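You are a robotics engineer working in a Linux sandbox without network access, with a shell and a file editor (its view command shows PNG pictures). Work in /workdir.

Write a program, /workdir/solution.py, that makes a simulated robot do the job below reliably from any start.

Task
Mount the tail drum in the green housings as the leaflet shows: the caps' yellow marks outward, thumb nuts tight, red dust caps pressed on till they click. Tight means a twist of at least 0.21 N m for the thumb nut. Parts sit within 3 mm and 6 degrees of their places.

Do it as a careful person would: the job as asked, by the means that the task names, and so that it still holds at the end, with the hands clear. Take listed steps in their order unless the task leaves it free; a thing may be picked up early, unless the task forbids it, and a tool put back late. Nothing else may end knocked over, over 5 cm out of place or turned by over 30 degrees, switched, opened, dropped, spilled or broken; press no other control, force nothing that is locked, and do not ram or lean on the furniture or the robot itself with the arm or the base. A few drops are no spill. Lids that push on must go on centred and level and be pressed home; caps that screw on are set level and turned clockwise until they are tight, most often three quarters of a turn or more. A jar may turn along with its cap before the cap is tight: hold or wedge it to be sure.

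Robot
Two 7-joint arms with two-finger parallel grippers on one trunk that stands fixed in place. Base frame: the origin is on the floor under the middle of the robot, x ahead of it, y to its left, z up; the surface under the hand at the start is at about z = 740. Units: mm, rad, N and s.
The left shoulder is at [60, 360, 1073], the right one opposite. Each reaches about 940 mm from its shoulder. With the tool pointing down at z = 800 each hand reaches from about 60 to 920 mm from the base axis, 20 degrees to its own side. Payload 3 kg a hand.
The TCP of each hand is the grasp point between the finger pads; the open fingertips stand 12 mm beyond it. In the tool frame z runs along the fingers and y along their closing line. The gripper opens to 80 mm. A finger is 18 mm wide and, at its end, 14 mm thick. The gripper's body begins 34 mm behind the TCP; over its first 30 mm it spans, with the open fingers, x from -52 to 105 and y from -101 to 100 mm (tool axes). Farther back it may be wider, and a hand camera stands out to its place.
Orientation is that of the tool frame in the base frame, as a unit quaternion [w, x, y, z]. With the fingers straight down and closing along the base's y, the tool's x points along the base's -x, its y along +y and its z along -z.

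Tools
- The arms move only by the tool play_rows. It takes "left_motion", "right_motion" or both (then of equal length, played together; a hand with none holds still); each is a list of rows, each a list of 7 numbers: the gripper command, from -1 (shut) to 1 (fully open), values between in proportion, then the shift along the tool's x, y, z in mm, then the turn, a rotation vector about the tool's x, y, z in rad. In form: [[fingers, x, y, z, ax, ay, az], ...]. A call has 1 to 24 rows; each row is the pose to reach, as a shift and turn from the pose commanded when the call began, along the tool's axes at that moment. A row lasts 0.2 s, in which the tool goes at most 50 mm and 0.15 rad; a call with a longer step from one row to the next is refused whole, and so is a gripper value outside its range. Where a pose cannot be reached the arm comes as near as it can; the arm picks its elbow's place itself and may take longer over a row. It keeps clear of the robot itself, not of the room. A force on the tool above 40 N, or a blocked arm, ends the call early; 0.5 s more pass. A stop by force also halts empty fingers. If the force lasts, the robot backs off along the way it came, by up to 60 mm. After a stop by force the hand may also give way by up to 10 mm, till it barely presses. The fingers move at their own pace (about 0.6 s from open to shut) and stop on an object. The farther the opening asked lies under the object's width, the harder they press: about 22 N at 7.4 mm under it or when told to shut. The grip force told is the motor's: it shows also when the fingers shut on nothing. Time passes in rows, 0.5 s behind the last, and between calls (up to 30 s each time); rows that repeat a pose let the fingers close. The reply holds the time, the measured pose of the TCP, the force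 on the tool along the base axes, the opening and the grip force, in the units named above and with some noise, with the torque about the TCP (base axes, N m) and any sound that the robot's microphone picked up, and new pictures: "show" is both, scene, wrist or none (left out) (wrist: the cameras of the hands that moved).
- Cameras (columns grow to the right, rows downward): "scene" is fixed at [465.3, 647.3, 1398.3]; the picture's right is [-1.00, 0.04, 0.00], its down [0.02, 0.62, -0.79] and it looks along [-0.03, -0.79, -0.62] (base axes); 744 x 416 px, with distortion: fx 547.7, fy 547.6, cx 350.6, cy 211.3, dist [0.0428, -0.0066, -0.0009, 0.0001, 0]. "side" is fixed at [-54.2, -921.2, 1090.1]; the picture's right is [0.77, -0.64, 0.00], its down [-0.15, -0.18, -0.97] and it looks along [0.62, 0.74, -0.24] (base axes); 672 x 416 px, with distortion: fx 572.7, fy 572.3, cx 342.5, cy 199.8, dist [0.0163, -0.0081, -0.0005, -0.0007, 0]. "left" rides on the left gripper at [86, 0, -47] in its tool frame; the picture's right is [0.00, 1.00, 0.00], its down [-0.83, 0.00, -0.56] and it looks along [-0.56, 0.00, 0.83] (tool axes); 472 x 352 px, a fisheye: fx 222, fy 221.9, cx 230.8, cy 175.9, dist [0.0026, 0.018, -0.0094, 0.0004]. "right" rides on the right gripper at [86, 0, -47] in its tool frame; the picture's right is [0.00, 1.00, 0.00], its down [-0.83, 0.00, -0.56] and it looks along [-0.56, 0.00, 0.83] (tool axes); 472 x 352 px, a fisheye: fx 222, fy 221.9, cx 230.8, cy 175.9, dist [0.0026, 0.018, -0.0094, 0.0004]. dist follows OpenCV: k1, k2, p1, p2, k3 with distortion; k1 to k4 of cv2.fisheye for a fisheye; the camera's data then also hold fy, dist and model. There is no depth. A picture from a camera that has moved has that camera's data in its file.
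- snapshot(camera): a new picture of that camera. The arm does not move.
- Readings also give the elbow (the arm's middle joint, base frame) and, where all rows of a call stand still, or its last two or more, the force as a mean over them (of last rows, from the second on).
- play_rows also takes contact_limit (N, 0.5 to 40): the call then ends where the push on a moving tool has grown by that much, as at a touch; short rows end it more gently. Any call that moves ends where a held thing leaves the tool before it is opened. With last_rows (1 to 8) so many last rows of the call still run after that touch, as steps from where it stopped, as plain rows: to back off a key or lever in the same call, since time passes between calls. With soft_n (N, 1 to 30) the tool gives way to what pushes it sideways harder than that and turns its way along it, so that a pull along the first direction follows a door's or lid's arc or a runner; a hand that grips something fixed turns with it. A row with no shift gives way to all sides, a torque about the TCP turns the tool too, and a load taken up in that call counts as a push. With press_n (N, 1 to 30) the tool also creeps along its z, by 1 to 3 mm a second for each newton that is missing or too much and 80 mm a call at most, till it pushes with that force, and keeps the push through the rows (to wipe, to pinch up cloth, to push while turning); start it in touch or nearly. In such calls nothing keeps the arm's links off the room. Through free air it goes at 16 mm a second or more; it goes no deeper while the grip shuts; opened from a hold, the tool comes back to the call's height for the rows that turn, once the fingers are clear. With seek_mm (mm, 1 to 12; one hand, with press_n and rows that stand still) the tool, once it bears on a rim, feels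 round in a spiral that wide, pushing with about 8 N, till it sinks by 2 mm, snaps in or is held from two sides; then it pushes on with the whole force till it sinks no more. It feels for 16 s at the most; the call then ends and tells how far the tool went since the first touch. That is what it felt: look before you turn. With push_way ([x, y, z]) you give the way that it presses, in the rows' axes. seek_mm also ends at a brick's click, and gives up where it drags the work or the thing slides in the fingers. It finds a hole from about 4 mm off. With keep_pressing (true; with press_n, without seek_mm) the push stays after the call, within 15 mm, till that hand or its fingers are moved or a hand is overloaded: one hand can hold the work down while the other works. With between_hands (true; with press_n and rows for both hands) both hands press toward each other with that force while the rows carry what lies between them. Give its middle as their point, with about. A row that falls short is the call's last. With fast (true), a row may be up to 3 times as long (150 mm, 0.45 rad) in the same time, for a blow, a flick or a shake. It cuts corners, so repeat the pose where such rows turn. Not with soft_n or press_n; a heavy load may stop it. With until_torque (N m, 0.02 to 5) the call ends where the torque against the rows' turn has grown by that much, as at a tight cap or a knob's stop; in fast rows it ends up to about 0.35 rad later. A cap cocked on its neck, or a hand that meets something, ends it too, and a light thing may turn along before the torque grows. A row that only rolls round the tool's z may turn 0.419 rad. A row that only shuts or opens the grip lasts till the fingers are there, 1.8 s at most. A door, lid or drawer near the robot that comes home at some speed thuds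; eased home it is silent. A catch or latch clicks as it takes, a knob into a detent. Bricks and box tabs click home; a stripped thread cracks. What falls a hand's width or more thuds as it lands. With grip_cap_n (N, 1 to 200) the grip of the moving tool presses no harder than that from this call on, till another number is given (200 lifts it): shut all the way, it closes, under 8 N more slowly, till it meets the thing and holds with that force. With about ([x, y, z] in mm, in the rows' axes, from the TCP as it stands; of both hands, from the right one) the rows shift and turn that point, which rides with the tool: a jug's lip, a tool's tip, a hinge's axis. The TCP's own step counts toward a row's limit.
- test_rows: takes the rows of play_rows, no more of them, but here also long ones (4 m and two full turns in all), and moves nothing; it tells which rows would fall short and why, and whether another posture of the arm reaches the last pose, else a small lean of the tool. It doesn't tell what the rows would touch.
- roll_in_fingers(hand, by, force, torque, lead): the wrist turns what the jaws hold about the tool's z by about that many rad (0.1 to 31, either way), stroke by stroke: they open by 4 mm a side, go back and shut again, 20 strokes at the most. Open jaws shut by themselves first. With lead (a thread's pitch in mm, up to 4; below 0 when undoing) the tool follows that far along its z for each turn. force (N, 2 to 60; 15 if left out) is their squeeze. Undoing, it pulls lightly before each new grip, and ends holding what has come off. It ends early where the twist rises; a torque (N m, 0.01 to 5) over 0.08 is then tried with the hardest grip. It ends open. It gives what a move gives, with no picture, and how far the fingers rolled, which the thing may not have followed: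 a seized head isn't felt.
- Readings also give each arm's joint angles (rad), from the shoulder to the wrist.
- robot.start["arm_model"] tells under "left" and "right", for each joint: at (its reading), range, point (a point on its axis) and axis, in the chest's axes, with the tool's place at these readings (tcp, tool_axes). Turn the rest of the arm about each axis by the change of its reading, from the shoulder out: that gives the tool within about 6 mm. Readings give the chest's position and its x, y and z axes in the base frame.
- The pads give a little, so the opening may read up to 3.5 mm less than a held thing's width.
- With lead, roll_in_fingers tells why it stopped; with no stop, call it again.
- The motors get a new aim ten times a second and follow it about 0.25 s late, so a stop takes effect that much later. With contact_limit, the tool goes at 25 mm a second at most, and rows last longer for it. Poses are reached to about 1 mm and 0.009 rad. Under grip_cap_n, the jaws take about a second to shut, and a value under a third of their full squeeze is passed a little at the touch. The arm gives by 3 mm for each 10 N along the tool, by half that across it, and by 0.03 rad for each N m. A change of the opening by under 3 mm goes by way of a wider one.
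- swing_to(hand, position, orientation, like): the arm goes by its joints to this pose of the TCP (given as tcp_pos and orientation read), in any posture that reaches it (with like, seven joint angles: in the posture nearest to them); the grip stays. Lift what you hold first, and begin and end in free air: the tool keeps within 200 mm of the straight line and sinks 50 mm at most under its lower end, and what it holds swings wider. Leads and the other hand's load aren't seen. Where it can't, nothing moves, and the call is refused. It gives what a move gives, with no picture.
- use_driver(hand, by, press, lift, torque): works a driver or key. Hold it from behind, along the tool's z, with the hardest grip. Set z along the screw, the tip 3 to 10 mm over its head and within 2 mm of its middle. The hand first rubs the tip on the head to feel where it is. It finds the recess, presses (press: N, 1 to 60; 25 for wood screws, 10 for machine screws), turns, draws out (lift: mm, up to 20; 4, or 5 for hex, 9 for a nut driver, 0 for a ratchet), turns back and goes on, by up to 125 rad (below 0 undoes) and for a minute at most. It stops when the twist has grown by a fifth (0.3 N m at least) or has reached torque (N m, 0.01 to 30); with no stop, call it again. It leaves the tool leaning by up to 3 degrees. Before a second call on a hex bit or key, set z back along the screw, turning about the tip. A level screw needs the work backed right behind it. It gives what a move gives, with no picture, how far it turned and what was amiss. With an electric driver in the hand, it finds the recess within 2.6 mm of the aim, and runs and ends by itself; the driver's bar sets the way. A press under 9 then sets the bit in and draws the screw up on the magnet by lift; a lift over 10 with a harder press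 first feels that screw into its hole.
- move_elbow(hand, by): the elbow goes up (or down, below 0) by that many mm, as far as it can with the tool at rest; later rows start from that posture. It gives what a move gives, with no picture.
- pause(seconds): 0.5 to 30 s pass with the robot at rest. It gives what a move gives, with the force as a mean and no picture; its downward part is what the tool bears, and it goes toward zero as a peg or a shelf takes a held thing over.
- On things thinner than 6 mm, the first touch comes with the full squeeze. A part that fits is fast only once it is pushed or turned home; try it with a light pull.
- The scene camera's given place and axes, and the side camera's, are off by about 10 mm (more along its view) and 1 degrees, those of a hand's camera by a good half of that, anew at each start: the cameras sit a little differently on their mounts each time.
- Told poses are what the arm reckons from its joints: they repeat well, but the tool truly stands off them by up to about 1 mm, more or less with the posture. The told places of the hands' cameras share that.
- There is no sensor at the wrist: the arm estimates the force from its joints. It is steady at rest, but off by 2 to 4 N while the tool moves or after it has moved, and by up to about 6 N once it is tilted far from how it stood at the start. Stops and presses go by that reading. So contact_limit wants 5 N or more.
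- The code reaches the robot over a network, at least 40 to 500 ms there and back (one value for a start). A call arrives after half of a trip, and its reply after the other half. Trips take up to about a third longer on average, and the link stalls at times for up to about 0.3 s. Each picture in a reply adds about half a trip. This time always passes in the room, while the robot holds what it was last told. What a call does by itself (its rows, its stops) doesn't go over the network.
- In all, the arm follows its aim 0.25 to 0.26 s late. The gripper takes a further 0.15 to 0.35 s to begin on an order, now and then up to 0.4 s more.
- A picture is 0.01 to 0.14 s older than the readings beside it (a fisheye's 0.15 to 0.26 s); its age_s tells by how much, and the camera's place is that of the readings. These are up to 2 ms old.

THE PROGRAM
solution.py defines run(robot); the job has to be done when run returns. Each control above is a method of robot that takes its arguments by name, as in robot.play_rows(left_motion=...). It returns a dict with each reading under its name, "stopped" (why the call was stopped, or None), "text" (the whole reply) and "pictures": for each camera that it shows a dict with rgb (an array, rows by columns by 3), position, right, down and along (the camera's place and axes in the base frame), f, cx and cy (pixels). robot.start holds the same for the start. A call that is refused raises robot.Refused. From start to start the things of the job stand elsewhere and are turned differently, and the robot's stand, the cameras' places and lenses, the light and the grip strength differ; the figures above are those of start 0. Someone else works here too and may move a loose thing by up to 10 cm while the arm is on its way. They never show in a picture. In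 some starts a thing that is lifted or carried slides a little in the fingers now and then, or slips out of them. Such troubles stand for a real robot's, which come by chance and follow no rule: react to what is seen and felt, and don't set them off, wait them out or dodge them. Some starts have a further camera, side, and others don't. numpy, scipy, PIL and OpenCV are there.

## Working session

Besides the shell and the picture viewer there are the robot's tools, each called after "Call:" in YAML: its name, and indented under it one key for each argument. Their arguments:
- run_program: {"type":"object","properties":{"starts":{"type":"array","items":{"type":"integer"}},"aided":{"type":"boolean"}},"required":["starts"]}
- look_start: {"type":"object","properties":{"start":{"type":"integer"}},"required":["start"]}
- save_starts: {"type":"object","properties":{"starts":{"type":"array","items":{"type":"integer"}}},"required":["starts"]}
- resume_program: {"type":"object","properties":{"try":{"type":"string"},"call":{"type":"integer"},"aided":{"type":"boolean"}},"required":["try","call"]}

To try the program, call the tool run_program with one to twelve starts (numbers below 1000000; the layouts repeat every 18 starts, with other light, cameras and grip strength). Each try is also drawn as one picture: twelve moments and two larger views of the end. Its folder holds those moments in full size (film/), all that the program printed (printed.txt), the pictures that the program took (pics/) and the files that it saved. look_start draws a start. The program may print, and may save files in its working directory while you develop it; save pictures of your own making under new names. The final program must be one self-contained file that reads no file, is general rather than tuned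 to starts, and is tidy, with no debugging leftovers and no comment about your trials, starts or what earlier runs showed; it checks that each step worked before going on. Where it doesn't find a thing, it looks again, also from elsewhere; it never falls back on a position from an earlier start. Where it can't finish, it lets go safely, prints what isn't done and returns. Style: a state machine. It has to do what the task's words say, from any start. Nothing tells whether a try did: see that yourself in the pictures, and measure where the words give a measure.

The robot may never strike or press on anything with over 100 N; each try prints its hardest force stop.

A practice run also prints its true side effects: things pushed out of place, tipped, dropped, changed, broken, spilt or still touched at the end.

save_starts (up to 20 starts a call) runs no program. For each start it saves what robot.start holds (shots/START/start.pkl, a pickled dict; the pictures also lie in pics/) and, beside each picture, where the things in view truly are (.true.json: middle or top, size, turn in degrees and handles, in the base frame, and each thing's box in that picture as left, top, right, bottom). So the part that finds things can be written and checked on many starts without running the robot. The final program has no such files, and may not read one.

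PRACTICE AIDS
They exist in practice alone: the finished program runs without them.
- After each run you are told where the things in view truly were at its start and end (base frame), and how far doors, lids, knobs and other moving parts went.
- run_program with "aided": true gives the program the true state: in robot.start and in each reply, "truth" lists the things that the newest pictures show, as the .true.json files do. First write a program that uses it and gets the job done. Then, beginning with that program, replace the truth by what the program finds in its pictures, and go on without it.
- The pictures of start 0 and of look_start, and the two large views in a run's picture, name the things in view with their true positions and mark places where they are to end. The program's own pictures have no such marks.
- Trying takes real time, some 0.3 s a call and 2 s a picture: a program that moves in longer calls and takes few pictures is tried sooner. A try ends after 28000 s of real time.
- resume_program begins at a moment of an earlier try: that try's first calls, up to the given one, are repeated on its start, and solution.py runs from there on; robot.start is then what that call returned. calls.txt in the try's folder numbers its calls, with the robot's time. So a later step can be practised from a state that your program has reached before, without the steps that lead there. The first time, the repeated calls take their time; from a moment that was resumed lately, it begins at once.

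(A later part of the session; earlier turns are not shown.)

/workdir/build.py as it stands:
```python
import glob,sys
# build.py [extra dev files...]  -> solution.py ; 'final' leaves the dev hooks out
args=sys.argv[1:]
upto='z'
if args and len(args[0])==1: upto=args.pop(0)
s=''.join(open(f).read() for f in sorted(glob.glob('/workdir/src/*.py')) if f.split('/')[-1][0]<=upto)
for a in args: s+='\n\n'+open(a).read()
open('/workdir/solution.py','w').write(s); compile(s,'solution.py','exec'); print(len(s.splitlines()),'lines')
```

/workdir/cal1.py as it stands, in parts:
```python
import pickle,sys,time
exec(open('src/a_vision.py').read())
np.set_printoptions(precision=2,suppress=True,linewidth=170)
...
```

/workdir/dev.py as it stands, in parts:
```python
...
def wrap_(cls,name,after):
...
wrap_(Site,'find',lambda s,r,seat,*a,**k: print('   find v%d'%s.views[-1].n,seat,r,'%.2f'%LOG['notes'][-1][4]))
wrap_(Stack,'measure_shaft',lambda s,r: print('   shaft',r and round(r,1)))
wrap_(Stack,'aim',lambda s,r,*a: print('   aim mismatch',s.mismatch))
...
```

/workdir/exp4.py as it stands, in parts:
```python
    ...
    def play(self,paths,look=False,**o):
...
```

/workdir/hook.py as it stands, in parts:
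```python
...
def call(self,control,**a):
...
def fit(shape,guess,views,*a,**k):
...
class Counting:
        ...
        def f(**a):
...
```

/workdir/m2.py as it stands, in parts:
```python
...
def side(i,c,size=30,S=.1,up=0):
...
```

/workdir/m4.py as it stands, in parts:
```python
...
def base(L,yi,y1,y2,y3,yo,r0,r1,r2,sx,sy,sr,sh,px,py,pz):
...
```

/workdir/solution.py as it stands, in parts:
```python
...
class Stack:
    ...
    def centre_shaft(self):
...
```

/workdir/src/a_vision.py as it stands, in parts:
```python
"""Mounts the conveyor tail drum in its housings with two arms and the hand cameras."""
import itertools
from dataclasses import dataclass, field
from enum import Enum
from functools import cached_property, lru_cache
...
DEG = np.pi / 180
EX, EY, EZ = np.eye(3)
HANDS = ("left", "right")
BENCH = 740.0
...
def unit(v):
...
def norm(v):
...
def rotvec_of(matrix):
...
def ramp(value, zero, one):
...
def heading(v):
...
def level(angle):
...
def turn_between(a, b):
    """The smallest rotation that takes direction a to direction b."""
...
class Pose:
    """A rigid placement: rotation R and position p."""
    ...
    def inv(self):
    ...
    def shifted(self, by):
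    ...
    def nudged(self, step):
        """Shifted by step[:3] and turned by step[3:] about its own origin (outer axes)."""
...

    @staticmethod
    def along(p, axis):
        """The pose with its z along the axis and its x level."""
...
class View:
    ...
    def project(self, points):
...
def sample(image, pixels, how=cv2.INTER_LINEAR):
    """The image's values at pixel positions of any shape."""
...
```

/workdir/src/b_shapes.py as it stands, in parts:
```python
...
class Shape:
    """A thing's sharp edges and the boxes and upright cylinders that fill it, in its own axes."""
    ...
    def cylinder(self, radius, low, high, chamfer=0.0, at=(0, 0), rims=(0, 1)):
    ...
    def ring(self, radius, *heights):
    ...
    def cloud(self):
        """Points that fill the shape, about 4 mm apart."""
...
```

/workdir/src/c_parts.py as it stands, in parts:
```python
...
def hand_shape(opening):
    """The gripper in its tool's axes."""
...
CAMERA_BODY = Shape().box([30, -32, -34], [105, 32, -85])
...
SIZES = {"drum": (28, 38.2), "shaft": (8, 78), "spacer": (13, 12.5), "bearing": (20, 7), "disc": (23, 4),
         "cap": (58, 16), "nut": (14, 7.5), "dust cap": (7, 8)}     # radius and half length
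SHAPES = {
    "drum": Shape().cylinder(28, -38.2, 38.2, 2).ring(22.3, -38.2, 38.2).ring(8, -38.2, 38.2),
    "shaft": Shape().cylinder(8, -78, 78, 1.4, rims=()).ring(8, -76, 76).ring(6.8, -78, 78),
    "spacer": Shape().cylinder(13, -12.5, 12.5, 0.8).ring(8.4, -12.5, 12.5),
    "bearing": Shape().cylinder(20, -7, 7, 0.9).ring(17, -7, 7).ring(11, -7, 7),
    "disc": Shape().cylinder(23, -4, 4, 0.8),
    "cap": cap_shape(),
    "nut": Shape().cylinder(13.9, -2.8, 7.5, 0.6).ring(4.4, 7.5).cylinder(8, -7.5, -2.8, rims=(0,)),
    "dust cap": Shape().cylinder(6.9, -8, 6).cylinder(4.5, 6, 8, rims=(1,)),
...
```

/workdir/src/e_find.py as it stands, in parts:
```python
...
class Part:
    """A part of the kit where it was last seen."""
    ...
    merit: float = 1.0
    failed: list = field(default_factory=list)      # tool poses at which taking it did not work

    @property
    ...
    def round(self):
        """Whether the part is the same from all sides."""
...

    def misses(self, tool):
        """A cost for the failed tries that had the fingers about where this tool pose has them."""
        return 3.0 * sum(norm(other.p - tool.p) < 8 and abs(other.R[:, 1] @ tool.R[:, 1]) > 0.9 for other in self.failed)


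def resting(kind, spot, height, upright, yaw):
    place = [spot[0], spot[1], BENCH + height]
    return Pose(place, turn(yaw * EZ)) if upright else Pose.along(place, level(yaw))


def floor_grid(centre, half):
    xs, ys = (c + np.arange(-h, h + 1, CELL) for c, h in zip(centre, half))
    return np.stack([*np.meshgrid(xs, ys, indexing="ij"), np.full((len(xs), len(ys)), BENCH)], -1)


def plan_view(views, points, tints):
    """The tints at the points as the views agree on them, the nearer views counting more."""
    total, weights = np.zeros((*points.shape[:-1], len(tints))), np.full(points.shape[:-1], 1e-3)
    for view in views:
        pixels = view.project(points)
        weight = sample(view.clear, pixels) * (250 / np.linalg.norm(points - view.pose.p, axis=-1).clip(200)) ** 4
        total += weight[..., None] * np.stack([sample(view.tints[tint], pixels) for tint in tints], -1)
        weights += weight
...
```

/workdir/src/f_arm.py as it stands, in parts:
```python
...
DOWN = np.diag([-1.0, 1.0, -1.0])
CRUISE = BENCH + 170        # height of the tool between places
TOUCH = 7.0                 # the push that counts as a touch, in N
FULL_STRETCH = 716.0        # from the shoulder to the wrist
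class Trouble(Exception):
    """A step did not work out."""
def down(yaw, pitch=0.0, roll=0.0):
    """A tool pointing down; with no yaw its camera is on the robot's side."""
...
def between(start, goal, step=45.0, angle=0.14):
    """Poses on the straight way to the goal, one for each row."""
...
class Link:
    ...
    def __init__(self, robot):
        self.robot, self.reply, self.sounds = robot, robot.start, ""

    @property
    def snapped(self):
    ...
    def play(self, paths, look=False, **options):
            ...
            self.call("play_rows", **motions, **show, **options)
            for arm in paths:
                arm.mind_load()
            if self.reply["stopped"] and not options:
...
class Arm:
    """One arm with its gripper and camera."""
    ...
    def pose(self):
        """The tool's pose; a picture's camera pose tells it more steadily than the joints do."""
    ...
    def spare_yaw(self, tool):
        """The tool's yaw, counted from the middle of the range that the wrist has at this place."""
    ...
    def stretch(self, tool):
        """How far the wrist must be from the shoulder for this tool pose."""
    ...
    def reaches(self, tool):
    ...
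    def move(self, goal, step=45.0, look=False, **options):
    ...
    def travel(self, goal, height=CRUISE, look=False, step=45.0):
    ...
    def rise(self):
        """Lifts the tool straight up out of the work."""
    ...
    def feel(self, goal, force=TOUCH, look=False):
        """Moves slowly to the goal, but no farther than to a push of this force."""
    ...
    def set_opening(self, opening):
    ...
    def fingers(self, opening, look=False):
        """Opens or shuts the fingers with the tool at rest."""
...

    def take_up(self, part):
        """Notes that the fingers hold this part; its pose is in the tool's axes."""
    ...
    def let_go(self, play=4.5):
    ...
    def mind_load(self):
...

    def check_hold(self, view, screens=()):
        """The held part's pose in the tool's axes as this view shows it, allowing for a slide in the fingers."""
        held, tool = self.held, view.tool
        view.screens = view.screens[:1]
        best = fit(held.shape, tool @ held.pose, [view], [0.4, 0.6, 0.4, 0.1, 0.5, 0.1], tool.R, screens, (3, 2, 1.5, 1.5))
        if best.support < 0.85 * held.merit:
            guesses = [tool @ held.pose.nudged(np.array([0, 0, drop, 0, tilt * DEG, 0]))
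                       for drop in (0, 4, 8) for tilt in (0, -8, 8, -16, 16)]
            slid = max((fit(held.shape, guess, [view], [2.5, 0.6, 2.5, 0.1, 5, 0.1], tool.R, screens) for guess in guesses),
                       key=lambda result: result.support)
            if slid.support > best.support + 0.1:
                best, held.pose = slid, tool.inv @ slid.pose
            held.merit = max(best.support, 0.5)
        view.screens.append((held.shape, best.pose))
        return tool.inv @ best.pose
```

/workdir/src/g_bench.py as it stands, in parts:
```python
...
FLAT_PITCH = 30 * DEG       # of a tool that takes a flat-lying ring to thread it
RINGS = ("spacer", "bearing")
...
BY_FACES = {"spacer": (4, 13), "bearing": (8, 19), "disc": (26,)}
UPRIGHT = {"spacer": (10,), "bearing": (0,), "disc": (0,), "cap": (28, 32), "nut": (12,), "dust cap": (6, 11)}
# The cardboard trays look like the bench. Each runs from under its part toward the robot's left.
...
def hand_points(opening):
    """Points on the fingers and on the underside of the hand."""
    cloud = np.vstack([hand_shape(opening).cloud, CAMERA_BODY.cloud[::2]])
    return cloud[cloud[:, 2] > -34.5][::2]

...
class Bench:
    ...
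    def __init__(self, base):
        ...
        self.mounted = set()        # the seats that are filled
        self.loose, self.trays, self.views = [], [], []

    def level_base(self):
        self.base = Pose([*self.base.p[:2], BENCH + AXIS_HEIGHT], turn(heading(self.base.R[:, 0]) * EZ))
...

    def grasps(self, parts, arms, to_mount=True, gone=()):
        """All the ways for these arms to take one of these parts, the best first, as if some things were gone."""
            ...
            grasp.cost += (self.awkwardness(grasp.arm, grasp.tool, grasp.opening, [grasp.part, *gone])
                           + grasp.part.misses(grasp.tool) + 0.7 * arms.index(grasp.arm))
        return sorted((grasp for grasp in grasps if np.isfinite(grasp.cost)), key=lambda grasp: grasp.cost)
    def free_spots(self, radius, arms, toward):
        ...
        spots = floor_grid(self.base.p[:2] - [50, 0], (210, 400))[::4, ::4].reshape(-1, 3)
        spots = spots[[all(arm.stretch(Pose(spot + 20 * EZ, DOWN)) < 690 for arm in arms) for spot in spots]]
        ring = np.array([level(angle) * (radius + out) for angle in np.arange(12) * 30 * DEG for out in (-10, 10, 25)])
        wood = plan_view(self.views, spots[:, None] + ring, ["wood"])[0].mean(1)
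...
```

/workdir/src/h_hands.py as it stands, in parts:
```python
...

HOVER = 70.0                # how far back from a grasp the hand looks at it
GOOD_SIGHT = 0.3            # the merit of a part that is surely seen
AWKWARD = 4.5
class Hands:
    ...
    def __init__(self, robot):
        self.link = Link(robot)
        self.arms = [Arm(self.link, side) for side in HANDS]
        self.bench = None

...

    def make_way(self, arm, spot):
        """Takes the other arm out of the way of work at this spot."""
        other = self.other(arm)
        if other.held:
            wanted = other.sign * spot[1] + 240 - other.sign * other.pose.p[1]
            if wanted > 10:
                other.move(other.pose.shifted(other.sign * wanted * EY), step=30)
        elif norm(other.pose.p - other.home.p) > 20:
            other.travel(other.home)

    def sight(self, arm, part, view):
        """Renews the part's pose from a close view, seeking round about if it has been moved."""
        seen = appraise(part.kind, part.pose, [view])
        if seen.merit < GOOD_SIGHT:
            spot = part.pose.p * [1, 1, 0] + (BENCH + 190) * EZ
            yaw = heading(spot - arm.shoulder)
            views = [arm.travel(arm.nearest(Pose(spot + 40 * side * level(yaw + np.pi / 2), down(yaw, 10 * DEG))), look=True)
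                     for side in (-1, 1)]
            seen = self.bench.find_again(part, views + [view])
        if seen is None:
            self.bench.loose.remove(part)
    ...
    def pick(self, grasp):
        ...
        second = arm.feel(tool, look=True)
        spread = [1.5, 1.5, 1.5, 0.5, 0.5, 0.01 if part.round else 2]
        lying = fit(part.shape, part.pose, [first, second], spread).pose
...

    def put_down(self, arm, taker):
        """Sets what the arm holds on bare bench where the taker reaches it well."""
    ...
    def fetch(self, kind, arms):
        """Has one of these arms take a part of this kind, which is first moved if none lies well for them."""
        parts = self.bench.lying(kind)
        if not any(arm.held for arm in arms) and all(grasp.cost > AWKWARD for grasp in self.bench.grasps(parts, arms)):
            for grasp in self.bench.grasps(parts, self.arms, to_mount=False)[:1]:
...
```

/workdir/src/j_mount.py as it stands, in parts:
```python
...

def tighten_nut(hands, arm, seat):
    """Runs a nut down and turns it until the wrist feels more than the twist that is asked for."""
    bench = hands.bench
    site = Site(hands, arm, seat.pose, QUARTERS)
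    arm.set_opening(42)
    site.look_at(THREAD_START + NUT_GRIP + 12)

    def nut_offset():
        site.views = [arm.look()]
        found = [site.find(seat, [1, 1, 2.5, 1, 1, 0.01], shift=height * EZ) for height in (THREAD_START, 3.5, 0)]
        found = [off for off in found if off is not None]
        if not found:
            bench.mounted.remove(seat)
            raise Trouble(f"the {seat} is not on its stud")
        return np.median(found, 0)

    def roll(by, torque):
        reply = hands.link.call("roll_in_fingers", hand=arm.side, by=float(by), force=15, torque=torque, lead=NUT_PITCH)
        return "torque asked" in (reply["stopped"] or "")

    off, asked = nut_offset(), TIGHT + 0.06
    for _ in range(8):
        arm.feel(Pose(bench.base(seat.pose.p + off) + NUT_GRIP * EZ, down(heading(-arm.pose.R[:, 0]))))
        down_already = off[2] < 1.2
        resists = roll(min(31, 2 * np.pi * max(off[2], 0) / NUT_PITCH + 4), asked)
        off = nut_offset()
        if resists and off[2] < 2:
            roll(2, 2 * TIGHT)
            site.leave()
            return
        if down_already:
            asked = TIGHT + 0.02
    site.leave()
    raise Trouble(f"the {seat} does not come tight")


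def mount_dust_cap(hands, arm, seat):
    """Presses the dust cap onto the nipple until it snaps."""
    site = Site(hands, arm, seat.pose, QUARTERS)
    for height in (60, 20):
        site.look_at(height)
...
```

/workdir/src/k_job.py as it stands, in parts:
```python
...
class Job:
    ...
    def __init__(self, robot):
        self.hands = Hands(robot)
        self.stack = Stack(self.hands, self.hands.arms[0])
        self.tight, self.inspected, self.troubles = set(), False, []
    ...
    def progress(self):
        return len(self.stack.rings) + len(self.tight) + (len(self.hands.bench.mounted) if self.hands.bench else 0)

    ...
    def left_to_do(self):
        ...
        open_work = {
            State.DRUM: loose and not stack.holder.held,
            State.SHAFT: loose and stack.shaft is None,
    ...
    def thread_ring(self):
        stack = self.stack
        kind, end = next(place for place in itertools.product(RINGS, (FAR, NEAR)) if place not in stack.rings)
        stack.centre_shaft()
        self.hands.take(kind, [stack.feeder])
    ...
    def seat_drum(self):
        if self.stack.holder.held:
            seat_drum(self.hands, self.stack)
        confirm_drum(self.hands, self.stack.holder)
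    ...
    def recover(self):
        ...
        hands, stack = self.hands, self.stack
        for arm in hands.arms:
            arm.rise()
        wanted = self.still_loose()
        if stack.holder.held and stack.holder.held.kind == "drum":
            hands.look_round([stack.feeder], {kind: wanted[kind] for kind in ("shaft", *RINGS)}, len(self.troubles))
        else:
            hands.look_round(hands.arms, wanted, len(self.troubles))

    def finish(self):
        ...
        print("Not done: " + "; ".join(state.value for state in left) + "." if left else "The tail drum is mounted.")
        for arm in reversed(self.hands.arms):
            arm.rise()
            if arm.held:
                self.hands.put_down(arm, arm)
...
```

```bash
cd /workdir; rm -rf src_bak2; cp -r src src_bak2; cat > ed.py <<'E'
def rep(f,a,b,n=1):
    p='/workdir/src/'+f if not f.endswith('.py') or '/' not in f and f[1]=='_' else f
    s=open(p).read()
    assert s.count(a)>=1, ('missing',a[:80])
    assert n==0 or s.count(a)==n, ('count',s.count(a),a[:80])
    open(p,'w').write(s.replace(a,b))
def cut(f,a,b,new):
    """replace from the start of a up to (not including) b"""
    p='/workdir/src/'+f; s=open(p).read(); i=s.index(a); j=s.index(b,i+1) if b else len(s)
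    open(p,'w').write(s[:i]+new+s[j:])
E
cat > e1.py <<'E'
from ed import *
rep('c_parts.py','''Shape().cylinder(13, -12.5, 12.5, 0.8).ring(8.4, -12.5, 12.5)''','''Shape().cylinder(13, -12.5, 12.5, 1.2, rims=()).ring(13, -11.3, 11.3).ring(11.8, -12.5, 12.5)
    .ring(9.4, -12.5, 12.5)''')
rep('c_parts.py','''Shape().cylinder(20, -7, 7, 0.9).ring(17, -7, 7).ring(11, -7, 7)''','''Shape().cylinder(20, -7, 7, 0.75).ring(16.7, -7, 7).ring(11.35, -7, 7).ring(9.25, -7, 7)''')
rep('c_parts.py','''Shape().cylinder(23, -4, 4, 0.8)''','''Shape().cylinder(22.7, -4, 4)''')
rep('c_parts.py','''Shape().cylinder(13.9, -2.8, 7.5, 0.6).ring(4.4, 7.5).cylinder(8, -7.5, -2.8, rims=(0,))''','''Shape().cylinder(14, -2.5, 7.5, 0.6).ring(4.45, 7.5).cylinder(8, -7.5, -2.5, rims=(0,))''')

# arms
rep('f_arm.py','''TOUCH = 7.0 ''','''HOVER = 70.0                # how far back from a grasp the hand looks at it
TOUCH = 7.0 ''')
rep('h_hands.py','''HOVER = 70.0                # how far back from a grasp the hand looks at it
''','')
rep('f_arm.py','''        self.robot, self.reply, self.sounds = robot, robot.start, ""
''','''        self.robot, self.reply, self.sounds = robot, robot.start, ""
        self.arms = [Arm(self, side) for side in HANDS]
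''')
rep('f_arm.py','''            for arm in paths:
                arm.mind_load()''','''            for arm in self.arms:
                arm.mind_load()''')
rep('h_hands.py','''        self.arms = [Arm(self.link, side) for side in HANDS]
        self.bench = None''','''        self.arms, self.bench = self.link.arms, None''')
rep('f_arm.py','''    def take_up(self, part):''','''    def holds(self, kind):
        return bool(self.held) and self.held.kind == kind

    def take_up(self, part):''')
cut('f_arm.py','    def check_hold(',None,'''    def check_hold(self, view, screens=()):
        """The held part's pose in the tool's axes as this view shows it, allowing for a slide in the fingers.

        One picture tells little about depth, so a small part is taken to slide only toward the fingertips.
        """
        held, tool = self.held, view.tool
        view.screens = view.screens[:1]
        best = fit(held.shape, tool @ held.pose, [view], [0.4, 0.6, 0.4, 0.1, 0.5, 0.1], tool.R, screens, (3, 2, 1.5, 1.5))
        if best.support < 0.85 * held.merit:
            spread = [2.5 if max(SIZES[held.kind]) > 30 else 0.3, 0.6, 2.5, 0.1, 5, 0.1]
            guesses = [tool @ held.pose.nudged(np.array([0, 0, drop, 0, tilt * DEG, 0]))
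                       for drop in (-3, 0, 3, 6, 9) for tilt in (0, -8, 8, -16, 16)]
            slid = max((fit(held.shape, guess, [view], spread, tool.R, screens) for guess in guesses),
                       key=lambda result: result.support)
            if slid.support > best.support + 0.1:
                best, held.pose = slid, tool.inv @ slid.pose
            held.merit = max(best.support, 0.5)
        view.screens.append((held.shape, best.pose))
        return tool.inv @ best.pose
''')

# bench
rep('e_find.py','''    failed: list = field(default_factory=list)      # tool poses at which taking it did not work
''','')
cut('e_find.py','\n    def misses(','\n\ndef resting(','')
rep('a_vision.py','from dataclasses import dataclass, field','from dataclasses import dataclass')
rep('a_vision.py','import itertools\n','import itertools\nimport re\n')
rep('g_bench.py','''    cloud = np.vstack([hand_shape(opening).cloud, CAMERA_BODY.cloud[::2]])
''','''    cloud = np.vstack([hand_shape(opening).cloud, CAMERA_BODY.cloud])
''')
rep('g_bench.py','"nut": (12,)','"nut": (8.5, 12)')
rep('g_bench.py','''        self.loose, self.trays, self.views = [], [], []
''','''        self.loose, self.trays, self.views = [], [], []
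        self.failed = []            # tool poses at which a part could not be taken
''')
cut('g_bench.py','    @staticmethod\n    def strain','    def grasps(','''    def misses(self, tool):
        """A cost for the failed tries that had the fingers about where this tool pose has them."""
        return 3.0 * sum(norm(other.p - tool.p) < 8 and abs(other.R[:, 1] @ tool.R[:, 1]) > 0.9 for other in self.failed)

    @staticmethod
    def strain(arm, tool):
        """A cost for a tool pose near the end of the arm's reach or its wrist's range, or far on the other side."""
        hover = tool @ Pose(-HOVER * EZ)
        if not (arm.reaches(tool) and arm.reaches(hover)):
            return np.inf
        return (3 * ramp(max(arm.stretch(tool), arm.stretch(hover)), 670, FULL_STRETCH) + (arm.spare_yaw(tool) / 2) ** 2
                + 5 * ramp(-arm.sign * hover.p[1], 180, 330))

    def awkwardness(self, arm, tool, opening, but=()):
        """Zero for a tool pose with room and reach to spare, above 5 where the hand would touch something."""
        strain = self.strain(arm, tool)
        if np.isinf(strain):
            return strain
        points = tool(hand_points(opening))
        return strain + max(0, 6 - self.room(points, but).min()) + self.blindness(points)

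''')
rep('g_bench.py','grasp.part.misses(grasp.tool)','self.misses(grasp.tool)')
rep('g_bench.py','''        spots = spots[[all(arm.stretch(Pose(spot + 20 * EZ, DOWN)) < 690 for arm in arms) for spot in spots]]
''','''        spots = spots[[all(arm.stretch(Pose(spot + 20 * EZ, DOWN)) < 680 and arm.sign * spot[1] > -260 for arm in arms)
                       for spot in spots]]
''')

# hands
cut('h_hands.py','    def make_way(','    def sight(','''    def make_way(self, arm, spot):
        """Takes the other arm out of the way of work at this spot."""
        other = self.other(arm)
        if other.holds("drum"):
            wanted = other.sign * (spot[1] - other.pose.p[1]) + 240
            if wanted > 10:
                other.move(other.pose.shifted(other.sign * wanted * EY), step=30)
        else:
            aside = other.home.shifted(other.sign * max(0, other.sign * (spot[1] - other.home.p[1]) + 350) * EY)
            if norm(other.pose.p - aside.p) > 20:
                other.travel(aside)

    def stand_clear(self):
        """Lifts the hands and takes them to their own sides, first the one that is at work."""
        for arm in sorted(self.arms, key=lambda arm: arm.sign * arm.pose.p[1]):
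            arm.rise()
            if not arm.holds("drum") and arm.sign * arm.pose.p[1] < 200:
                arm.travel(arm.home)

''')
cut('h_hands.py','        spread = [1.5, 1.5, 1.5','    def put_down(','''        spread = [1.5, 1.5, 0.6, 0.5, 0.5, 0.01 if part.round else 2]
        lying = fit(part.shape, part.pose, [first, second], spread).pose
        in_place = fit(part.shape, lying, [second], spread, reaches=(2, 1.5)).support > 0.25
        if in_place and norm(arm.pose.p - tool.p) < 3.5:
            arm.fingers(0)
            if abs(arm.width - grasp.width + 1) < 3:
                self.bench.loose.remove(part)
                arm.take_up(Part(part.kind, between_pads(second.tool.inv @ lying)))
                arm.move(arm.pose.shifted(30 * EZ), step=10)
                return True
            arm.fingers(grasp.opening)
        self.bench.failed.append(tool)
        arm.move(tool @ Pose(-HOVER * EZ), step=20)
        return False

    def take(self, kind, arms, to_mount=True, parts=None):
        """Has one of these arms take a loose part of this kind unless it holds one, and gives that arm."""
        for arm in arms:
            if arm.holds(kind):
                return arm
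        for _ in range(8):
            choice = [part for part in self.bench.lying(kind) if parts is None or part in parts]
            grasps = self.bench.grasps(choice, arms, to_mount)
            if not grasps:
                break
            if grasps[0].arm.held:
                self.put_down(grasps[0].arm, self.other(grasps[0].arm))
            elif self.pick(grasps[0]):
                return grasps[0].arm
        raise Trouble(f"no {kind} could be taken")

''')
rep('h_hands.py','''        if not any(arm.held for arm in arms) and all(''','''        for arm in self.arms:
            if arm.holds(kind) and arm not in arms:
                self.put_down(arm, arms[0])
        parts = self.bench.lying(kind)
        if not any(arm.holds(kind) for arm in arms) and all(''')
rep('h_hands.py','''is first moved if none lies well for them."""
        parts = self.bench.lying(kind)
''','''is first moved if none lies well for them."""
''')
E
python e1.py; sed -n '/    def fetch/,/return self.take/p' src/h_hands.py
```

```text
    def fetch(self, kind, arms):
        """Has one of these arms take a part of this kind, which is first moved if none lies well for them."""
        for arm in self.arms:
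            if arm.holds(kind) and arm not in arms:
                self.put_down(arm, arms[0])
        parts = self.bench.lying(kind)
        if not any(arm.holds(kind) for arm in arms) and all(grasp.cost > AWKWARD for grasp in self.bench.grasps(parts, arms)):
            for grasp in self.bench.grasps(parts, self.arms, to_mount=False)[:1]:
                self.bring_near(grasp.part, arms[0])
        return self.take(kind, arms)
```

```bash
cd /workdir; cat > src/i_drum.py <<'E'


# ---------------------------------------------------------------- building the drum in the air

NEAR, FAR = -1, 1           # the ends of the shaft, as seen from the robot
SHAFT_END, DRUM_END, FINGER_SIDE = SIZES["shaft"][1], SIZES["drum"][1], 9.0
RING_ORDER = (("spacer", FAR), ("spacer", NEAR), ("bearing", NEAR), ("bearing", FAR))
STICK_OUT = -8.0            # the shaft's middle while its near tip has to show beyond each ring
BEARINGS_APART = 147.0      # between their middles, so that they pass the housings' lips
CHAMFERS = {"shaft": 2.0, "bearing": 0.8}
AIM_OFFSETS = ((0, 0), (0, 1), (0, -1), (1, 0), (-1, 0), (0, 2), (0, -2))     # along the feeder's y and z, try by try


class Stack:
    """The drum, held level in one hand, while the other hand feeds parts onto its axis from the opposite side.

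    The shaft slides freely in the drum, so a ring that misses it pushes it along without any force being felt.
    The holder's camera therefore watches the near end, and a ring is let go only if that end has stayed.
    """

    def __init__(self, hands):
        self.hands, (self.holder, self.feeder) = hands, hands.arms
        self.shaft = None               # where the shaft's middle is along the axis
        self.rings = {}                 # the same for each ring, by its kind and end
        self.mismatch = np.zeros(3)     # from where the holder reckons the drum to where the feeder does
        self.swing, self.looks, self.misses = 0.0, {}, 0

    def station(self):
        """The holder's pose between the arms."""
        sign = self.holder.sign
        return Pose([max(510, self.hands.bench.base.p[0] - 110), 0, BENCH + 245], down(sign * self.swing, 0, -sign * np.pi / 2))

    def present(self):
        """Brings the drum to the station and gives its pose."""
        holder, place = self.holder, self.station()
        if norm(holder.pose.p - place.p) > 5 or norm(rotvec_of(holder.pose.R @ place.R.T)) > 0.05:
            holder.travel(place, place.p[2] - 10, look=True, step=30)
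        return self.drum_pose(holder.look())

    def drum_pose(self, view):
        """The drum's pose in the holder's view, with its axis toward the far end."""
        def forward(held):
            return view.tool @ Pose.along(held.p, held.axis * np.sign(-held.axis[0]))
        return forward(self.holder.check_hold(view, self.pieces(forward(self.holder.held.pose), "drum")))

    def pieces(self, drum, but=None):
        """The shapes and poses of the drum and of all that is on it."""
        offsets = [("drum", 0.0), ("shaft", self.shaft)] + [(kind, at) for (kind, _), at in self.rings.items()]
        return [(SHAPES[kind], drum @ Pose(at * EZ)) for kind, at in offsets if at is not None and kind != but]

    def near_end_shift(self):
        """How far the outermost piece at the near end has shifted, or None if it is not seen about there.

        Its chamfer is sought in the holder's picture, and has to look as it did when it was first seen.
        """
        view = self.holder.look()
        drum = self.drum_pose(view)
        kind = "bearing" if ("bearing", NEAR) in self.rings else "shaft"
        radius, half = SIZES[kind]
        chamfer = self.rings.get(("bearing", NEAR), self.shaft) - half + CHAMFERS[kind]
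        shifts = np.arange(4.5, -5, -0.25)
        arc = np.array([radius * level(heading(drum.inv(view.pose.p)) + angle) for angle in np.linspace(-50, 50, 21) * DEG])
        strip = sample(view.opponent, view.project(drum(arc + (chamfer + shifts)[:, None, None] * EZ)))
        change = np.linalg.norm(np.roll(strip, -1, 0) - np.roll(strip, 1, 0), axis=-1).mean(1) / (strip[..., 0].mean(1) + 40)
        for k in np.flatnonzero((change == ndimage.maximum_filter1d(change, 7)) & (change > 0.05) & (np.abs(shifts) < 3.1)):
            look = strip[k - 3:k + 6, :, 0].ravel()
            if np.corrcoef(self.looks.setdefault((kind, self.swing), look), look)[0, 1] > 0.7:
                return shifts[k]
        return None

    def note_shift(self, shift):
        self.shaft += shift
        if ("bearing", NEAR) in self.rings:
            self.rings["bearing", NEAR] += shift

    def feeding_pose(self, held, drum, at):
        """The feeder's pose that has the held part on the axis, this far from the drum's middle."""
        entry = -np.sign(at) * drum.axis
        R = down(heading(drum.axis), 0, self.holder.sign * np.pi / 2)
        lead = R @ held.axis
        lead *= np.sign(held.axis[2] if abs(held.axis[2]) > 0.7 else lead @ entry)
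        R = turn_between(lead, entry) @ R
        return Pose(drum(at * EZ) - R @ held.p, R)

    def aside(self, drum):
        """The level direction from the axis toward the feeder."""
        return self.holder.sign * unit(np.cross(drum.axis, EZ))

    def meet(self, held, end):
        """Brings first the feeder and then the drum to the station; gives the drum's pose for the feeder."""
        self.swing = (np.pi / 2 - FLAT_PITCH) / 2 * (abs(held.axis[2]) > 0.7)
        place = self.station()
        gate = self.feeding_pose(held, Pose.along(place.p + self.feeder.sign * 170 * EY, -place.R[:, 0]), 60 * end)
        if norm(self.feeder.pose.p - gate.p) > 220 or norm(rotvec_of(self.feeder.pose.R @ gate.R.T)) > 0.3:
            self.feeder.travel(gate, gate.p[2] - 10)
        return self.present().shifted(self.mismatch)

    def come_in(self, ready, drum, end):
        """Takes the feeder from beside the drum to a pose just beyond an end, the last of the way along the axis."""
        outside = ready.shifted(8 * end * drum.axis)
        corner = outside.shifted(55 * self.aside(drum))
        self.feeder.play(between(self.feeder.pose, corner, 30) + between(corner, outside, 15) + [outside] * 2)
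        self.feeder.move(ready, step=4, look=True)

    def withdraw(self, drum, end, length=10):
        """Takes the feeder off along the axis and then aside."""
        clear = self.feeder.pose.shifted(end * length * drum.axis)
        self.feeder.play(between(self.feeder.pose, clear, 8) + between(clear, clear.shifted(80 * self.aside(drum)), 30))

    def aim(self, end, mouth):
        """Lines the held part up with the axis as the feeder's own camera sees it; gives the axis and the hold."""
        feeder, half = self.feeder, SIZES[self.feeder.held.kind][1]
        drum = self.meet(feeder.held.pose, end)
        R = self.feeding_pose(feeder.held.pose, drum, end).R
        beside = drum(mouth * EZ) + 55 * self.aside(drum) + 30 * feeder.held.upright * end * drum.axis
        views = [feeder.move(Pose(beside + rise * EZ, R), step=30, look=True) for rise in (38, -38)]
        holds = [feeder.check_hold(view) for view in views]
        held = Pose((holds[0].p + holds[1].p) / 2 if norm(holds[0].p - holds[1].p) < 1 else holds[1].p, holds[1].R)
        holder = [(hand_shape(self.holder.width), self.holder.pose)]
        seen = fit(SHAPES["drum"], drum, views, [2.5, 2.5, 2.5, 0.3, 0.3, 0.01], drum.R, self.pieces(drum, "drum") + holder)
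        if seen.support < 0.3:
            raise Trouble("the drum is not seen in the other hand")
        self.mismatch, axis = self.mismatch + seen.pose.p - drum.p, seen.pose
        if self.shaft is not None:
            along = Pose(self.shaft * EZ)
            axis = fit(SHAPES["shaft"], axis @ along, views, [0.7, 0.7, 0.7, 0.1, 0.1, 0.01], axis.R,
                       self.pieces(axis, "shaft") + holder, reaches=(3, 2, 1.5, 1.5)).pose @ along.inv
        up, deep = AIM_OFFSETS[self.misses % len(AIM_OFFSETS)]
        axis = axis.shifted(up * EZ + deep * self.aside(axis))
        self.come_in(self.feeding_pose(held, axis, mouth + end * (half + 4)), axis, end)
        return axis, held

    def feed(self, held, axis, at, force=10.0):
        """Moves the held part along the axis to this place, or until it bears; gives where it got to."""
        def place():
            return axis.inv((self.feeder.pose @ held).p)[2]
        first = self.feeding_pose(held, axis, place())
        self.feeder.play([first] + between(first, self.feeding_pose(held, axis, at), 5), contact_limit=force)
        return place()

    def note_miss(self):
        self.misses += 1
        if self.misses % len(AIM_OFFSETS) == 0:
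            raise Trouble(f"the {self.feeder.held.kind} does not find its way in")

    def insert_shaft(self):
        """Tries to feed the shaft into the drum as far as the fingers allow, and lets it go there."""
        axis, held = self.aim(NEAR, -DRUM_END)
        reached = self.feed(held, axis, -(DRUM_END + FINGER_SIDE + 5))
        if reached < -SHAFT_END:
            self.withdraw(axis, NEAR, reached + DRUM_END + SHAFT_END + 8)
            self.note_miss()
            return
        self.shaft, self.misses = reached, 0
        self.feeder.let_go()
        self.withdraw(axis, NEAR)

    def set_shaft(self):
        """Pushes the shaft to its place for the next ring, and looks that it is there."""
        wanted = 0.4 if ("bearing", NEAR) in self.rings else STICK_OUT
        for doubt in (-20, 20, -20, 20, 0):
            if abs(self.shaft - wanted) > 2:
                self.push_shaft(wanted)
            shift = self.near_end_shift()
            self.note_shift(doubt if shift is None else shift)
            if shift is not None and abs(self.shaft - wanted) <= 2:
                return
        self.looks.clear()
        raise Trouble("the shaft's end is not seen where it should be")

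    def push_shaft(self, wanted):
        """Pushes the shaft along with the side of a finger; a bearing at its near end comes to lie flush."""
        end, finger = np.sign(self.shaft - wanted), Pose.along([0, self.feeder.width / 2 + 9, 2], EX)
        drum = self.meet(finger, end)
        self.come_in(self.feeding_pose(finger, drum, self.shaft + end * (SHAFT_END + FINGER_SIDE + 6)), drum, end)
        self.feed(finger, drum, wanted + end * (SHAFT_END + FINGER_SIDE), 12)
        self.withdraw(drum, end)
        self.shaft = wanted
        if ("bearing", NEAR) in self.rings:
            self.rings["bearing", NEAR] = wanted - SHAFT_END + SIZES["bearing"][1]

    def thread(self, end):
        """Tries to thread the ring that the feeder holds onto this end, and lets it go if it has passed."""
        kind, tip = self.feeder.held.kind, self.shaft + end * SHAFT_END
        half = SIZES[kind][1]
        if kind == "spacer":
            at = end * (DRUM_END + half + 0.5)
        else:
            at = tip + half + 5 if end == NEAR else self.rings["bearing", NEAR] + BEARINGS_APART
        axis, held = self.aim(end, tip)
        before = self.near_end_shift()
        reached = self.feed(held, axis, at)
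        after = self.near_end_shift()
        depth = end * (tip - reached) + half
        if None in (before, after) or abs(after - before) > 1.6 or depth < half + 1:
            self.withdraw(axis, end, depth + 6)
            shift = self.near_end_shift()
            self.note_shift(-end * depth if shift is None else shift)
            self.note_miss()
            return
        self.misses, self.hands.link.sounds = 0, ""
        self.feeder.let_go()
        self.withdraw(axis, end)
        if "thud" in self.hands.link.sounds:
            raise Trouble(f"the {kind} fell off the shaft")
        self.rings[kind, end] = reached
E
cat > e1.py <<'E'
from ed import *
rep('i_drum.py','self.withdraw(axis, NEAR, reached + DRUM_END + SHAFT_END + 8)','self.withdraw(axis, NEAR, max(reached + DRUM_END + SHAFT_END, 0) + 8)')
rep('k_job.py','Stack(self.hands, self.hands.arms[0])','Stack(self.hands)')
rep('k_job.py','loose and not stack.holder.held,','loose and not stack.holder.holds("drum"),')
rep('k_job.py','''place in itertools.product(RINGS, (FAR, NEAR)) if''','''place in RING_ORDER if''')
rep('k_job.py','stack.centre_shaft()','stack.set_shaft()')
rep('k_job.py','''        if self.stack.holder.held:
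''','''        if self.stack.holder.holds("drum"):
''')
rep('k_job.py','''        for arm in hands.arms:
            arm.rise()
        wanted = self.still_loose()
        if stack.holder.held and stack.holder.held.kind == "drum":
            hands.look_round([stack.feeder], {kind: wanted[kind] for kind in ("shaft", *RINGS)}, len(self.troubles))
        else:
            hands.look_round(hands.arms, wanted, len(self.troubles))
''','''        hands.stand_clear()
        if stack.holder.holds("drum"):
            wanted = {kind: count for kind, count in self.still_loose().items() if kind in ("shaft", *RINGS)}
            hands.look_round([stack.feeder], wanted, len(self.troubles))
        else:
            self.stack = Stack(hands)
            hands.look_round(hands.arms, self.still_loose(), len(self.troubles))
''')
rep('k_job.py','''        return len(self.stack.rings) + len(self.tight) + (len(self.hands.bench.mounted) if self.hands.bench else 0)''',
'''        bench = self.hands.bench
        return len(bench.mounted) + len(self.tight) if bench and bench.mounted else len(self.stack.rings)''')
rep('k_job.py','''        for arm in reversed(self.hands.arms):
            arm.rise()
''','''        self.hands.stand_clear()
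        for arm in reversed(self.hands.arms):
''')
cut('j_mount.py','def tighten_nut(','def mount_dust_cap(','''def tighten_nut(hands, arm, seat):
    """Runs a nut down and turns it until the wrist feels more than the twist that is asked for.

    The fingers begin across their former grip, which squares a nut that has tipped between them.
    """
    bench = hands.bench
    across = heading(bench.base.R.T @ arm.pose.R[:, 1])
    site = Site(hands, arm, seat.pose, [across, across + np.pi])
    arm.set_opening(42)
    site.look_at(THREAD_START + NUT_GRIP + 12)

    def nut_offset(expected):
        site.views = [arm.look()]
        found = [site.find(seat, [1, 1, 2.5, 2, 2, 0.01], shift=height * EZ) for height in (THREAD_START, 3.5, 0)]
        return np.median([off for off in found if off is not None] or [expected * EZ], 0)

    def reach_round(off):
        centre = bench.base(seat.pose.p + off * [1, 1, 0]) + (NUT_GRIP + np.clip(off[2], 0, 4)) * EZ
        arm.feel(Pose(centre, down(heading(-arm.pose.R[:, 0]))))

    def roll(by, torque):
        """Turns the nut; gives the twist that it was felt to bear, or zero."""
        reply = hands.link.call("roll_in_fingers", hand=arm.side, by=float(by), force=60, torque=torque, lead=NUT_PITCH)
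        stopped = reply["stopped"] or ""
        slipped = re.search(r"at about ([\\d.]+) N m", stopped)
        return torque if "torque asked" in stopped else float(slipped[1]) if slipped else 0.0

    off = nut_offset(THREAD_START)
    reach_round(off)
    arm.fingers(0)
    if arm.width < SIZES["nut"][0] + 6:
        bench.mounted.remove(seat)
        arm.fingers(42)
        raise Trouble(f"the {seat} is not on its stud")
    for _ in range(7):
        twist = roll(min(31, 2 * np.pi * max(off[2], 0) / NUT_PITCH + 4), TIGHT + 0.05)
        off = nut_offset(max(off[2] - 3.3, 0))
        if twist > TIGHT + 0.01 and off[2] < 2:
            roll(2, 2 * TIGHT)
            site.leave()
            return
        reach_round(off)
    site.leave()
    raise Trouble(f"the {seat} does not come tight")


''')
rep('dev.py',"wrap_(Stack,'measure_shaft',lambda s,r: print('   shaft',r and round(r,1)))","""_cc=np.corrcoef; CC=[]
def cc(a,b): r=_cc(a,b); CC.append(round(float(r[0,1]),2)); return r
np.corrcoef=cc
def nes(s,r): print('   near v%d'%s.holder.look().n,r,'shaft %.1f'%s.shaft,CC); CC.clear()
wrap_(Stack,'near_end_shift',nes)
wrap_(Stack,'note_miss',lambda s,r: print('MISS',s.feeder.held.kind,s.misses))""") if False else None
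s=open('dev.py').read().replace("wrap_(Stack,'measure_shaft',lambda s,r: print('   shaft',r and round(r,1)))","""_cc=np.corrcoef; CC=[]
def cc(a,b): r=_cc(a,b); CC.append(round(float(r[0,1]),2)); return r
np.corrcoef=cc
def nes(s,r): print('   near v%d'%s.holder.look().n,r,'shaft %.1f'%s.shaft,CC); CC.clear()
wrap_(Stack,'near_end_shift',nes)
wrap_(Stack,'note_miss',lambda s,r: print('MISS',s.feeder.held.kind,s.misses))"""); open('dev.py','w').write(s)
E
python e1.py
cat > exp5.py <<'E'
# scan the capture window of the bearings
_thread=Stack.thread
def thread(self,end):
    global AIM_OFFSETS
    kind=self.feeder.held.kind
    if kind=='bearing':
        keep=AIM_OFFSETS; res=[]
        for o in ((0,0),(0,0.8),(0,-0.8),(0,1.6),(0,-1.6),(0.8,0),(-0.8,0),(1.6,0),(-1.6,0)):
            AIM_OFFSETS=(o,)
            tip=self.shaft+end*SHAFT_END; half=7
            at = tip + half + 5 if end == NEAR else self.rings["bearing", NEAR] + BEARINGS_APART
            axis,held=self.aim(end,tip); before=self.near_end_shift(); reached=self.feed(held,axis,at); after=self.near_end_shift()
            err=axis.inv((self.feeder.pose@held).p)
            depth=end*(tip-reached)+half
            self.withdraw(axis,end,depth+6); shift=self.near_end_shift(); self.note_shift(-end*depth if shift is None else shift)
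            print('SCAN',end,o,before,after,shift,'depth %.1f'%depth,'axis',axis.p,'err',err[:2]); self.set_shaft()
        AIM_OFFSETS=keep
    _thread(self,end)
Stack.thread=thread
_due=Job.due
Job.due=lambda s:(State.END if _due(s) is State.CAPS else _due(s))
E
sed -i 's/|FERRY|/|FERRY|MISS|/' br.py
python build.py hook.py dev.py exp5.py
```

```text
2154 lines
```

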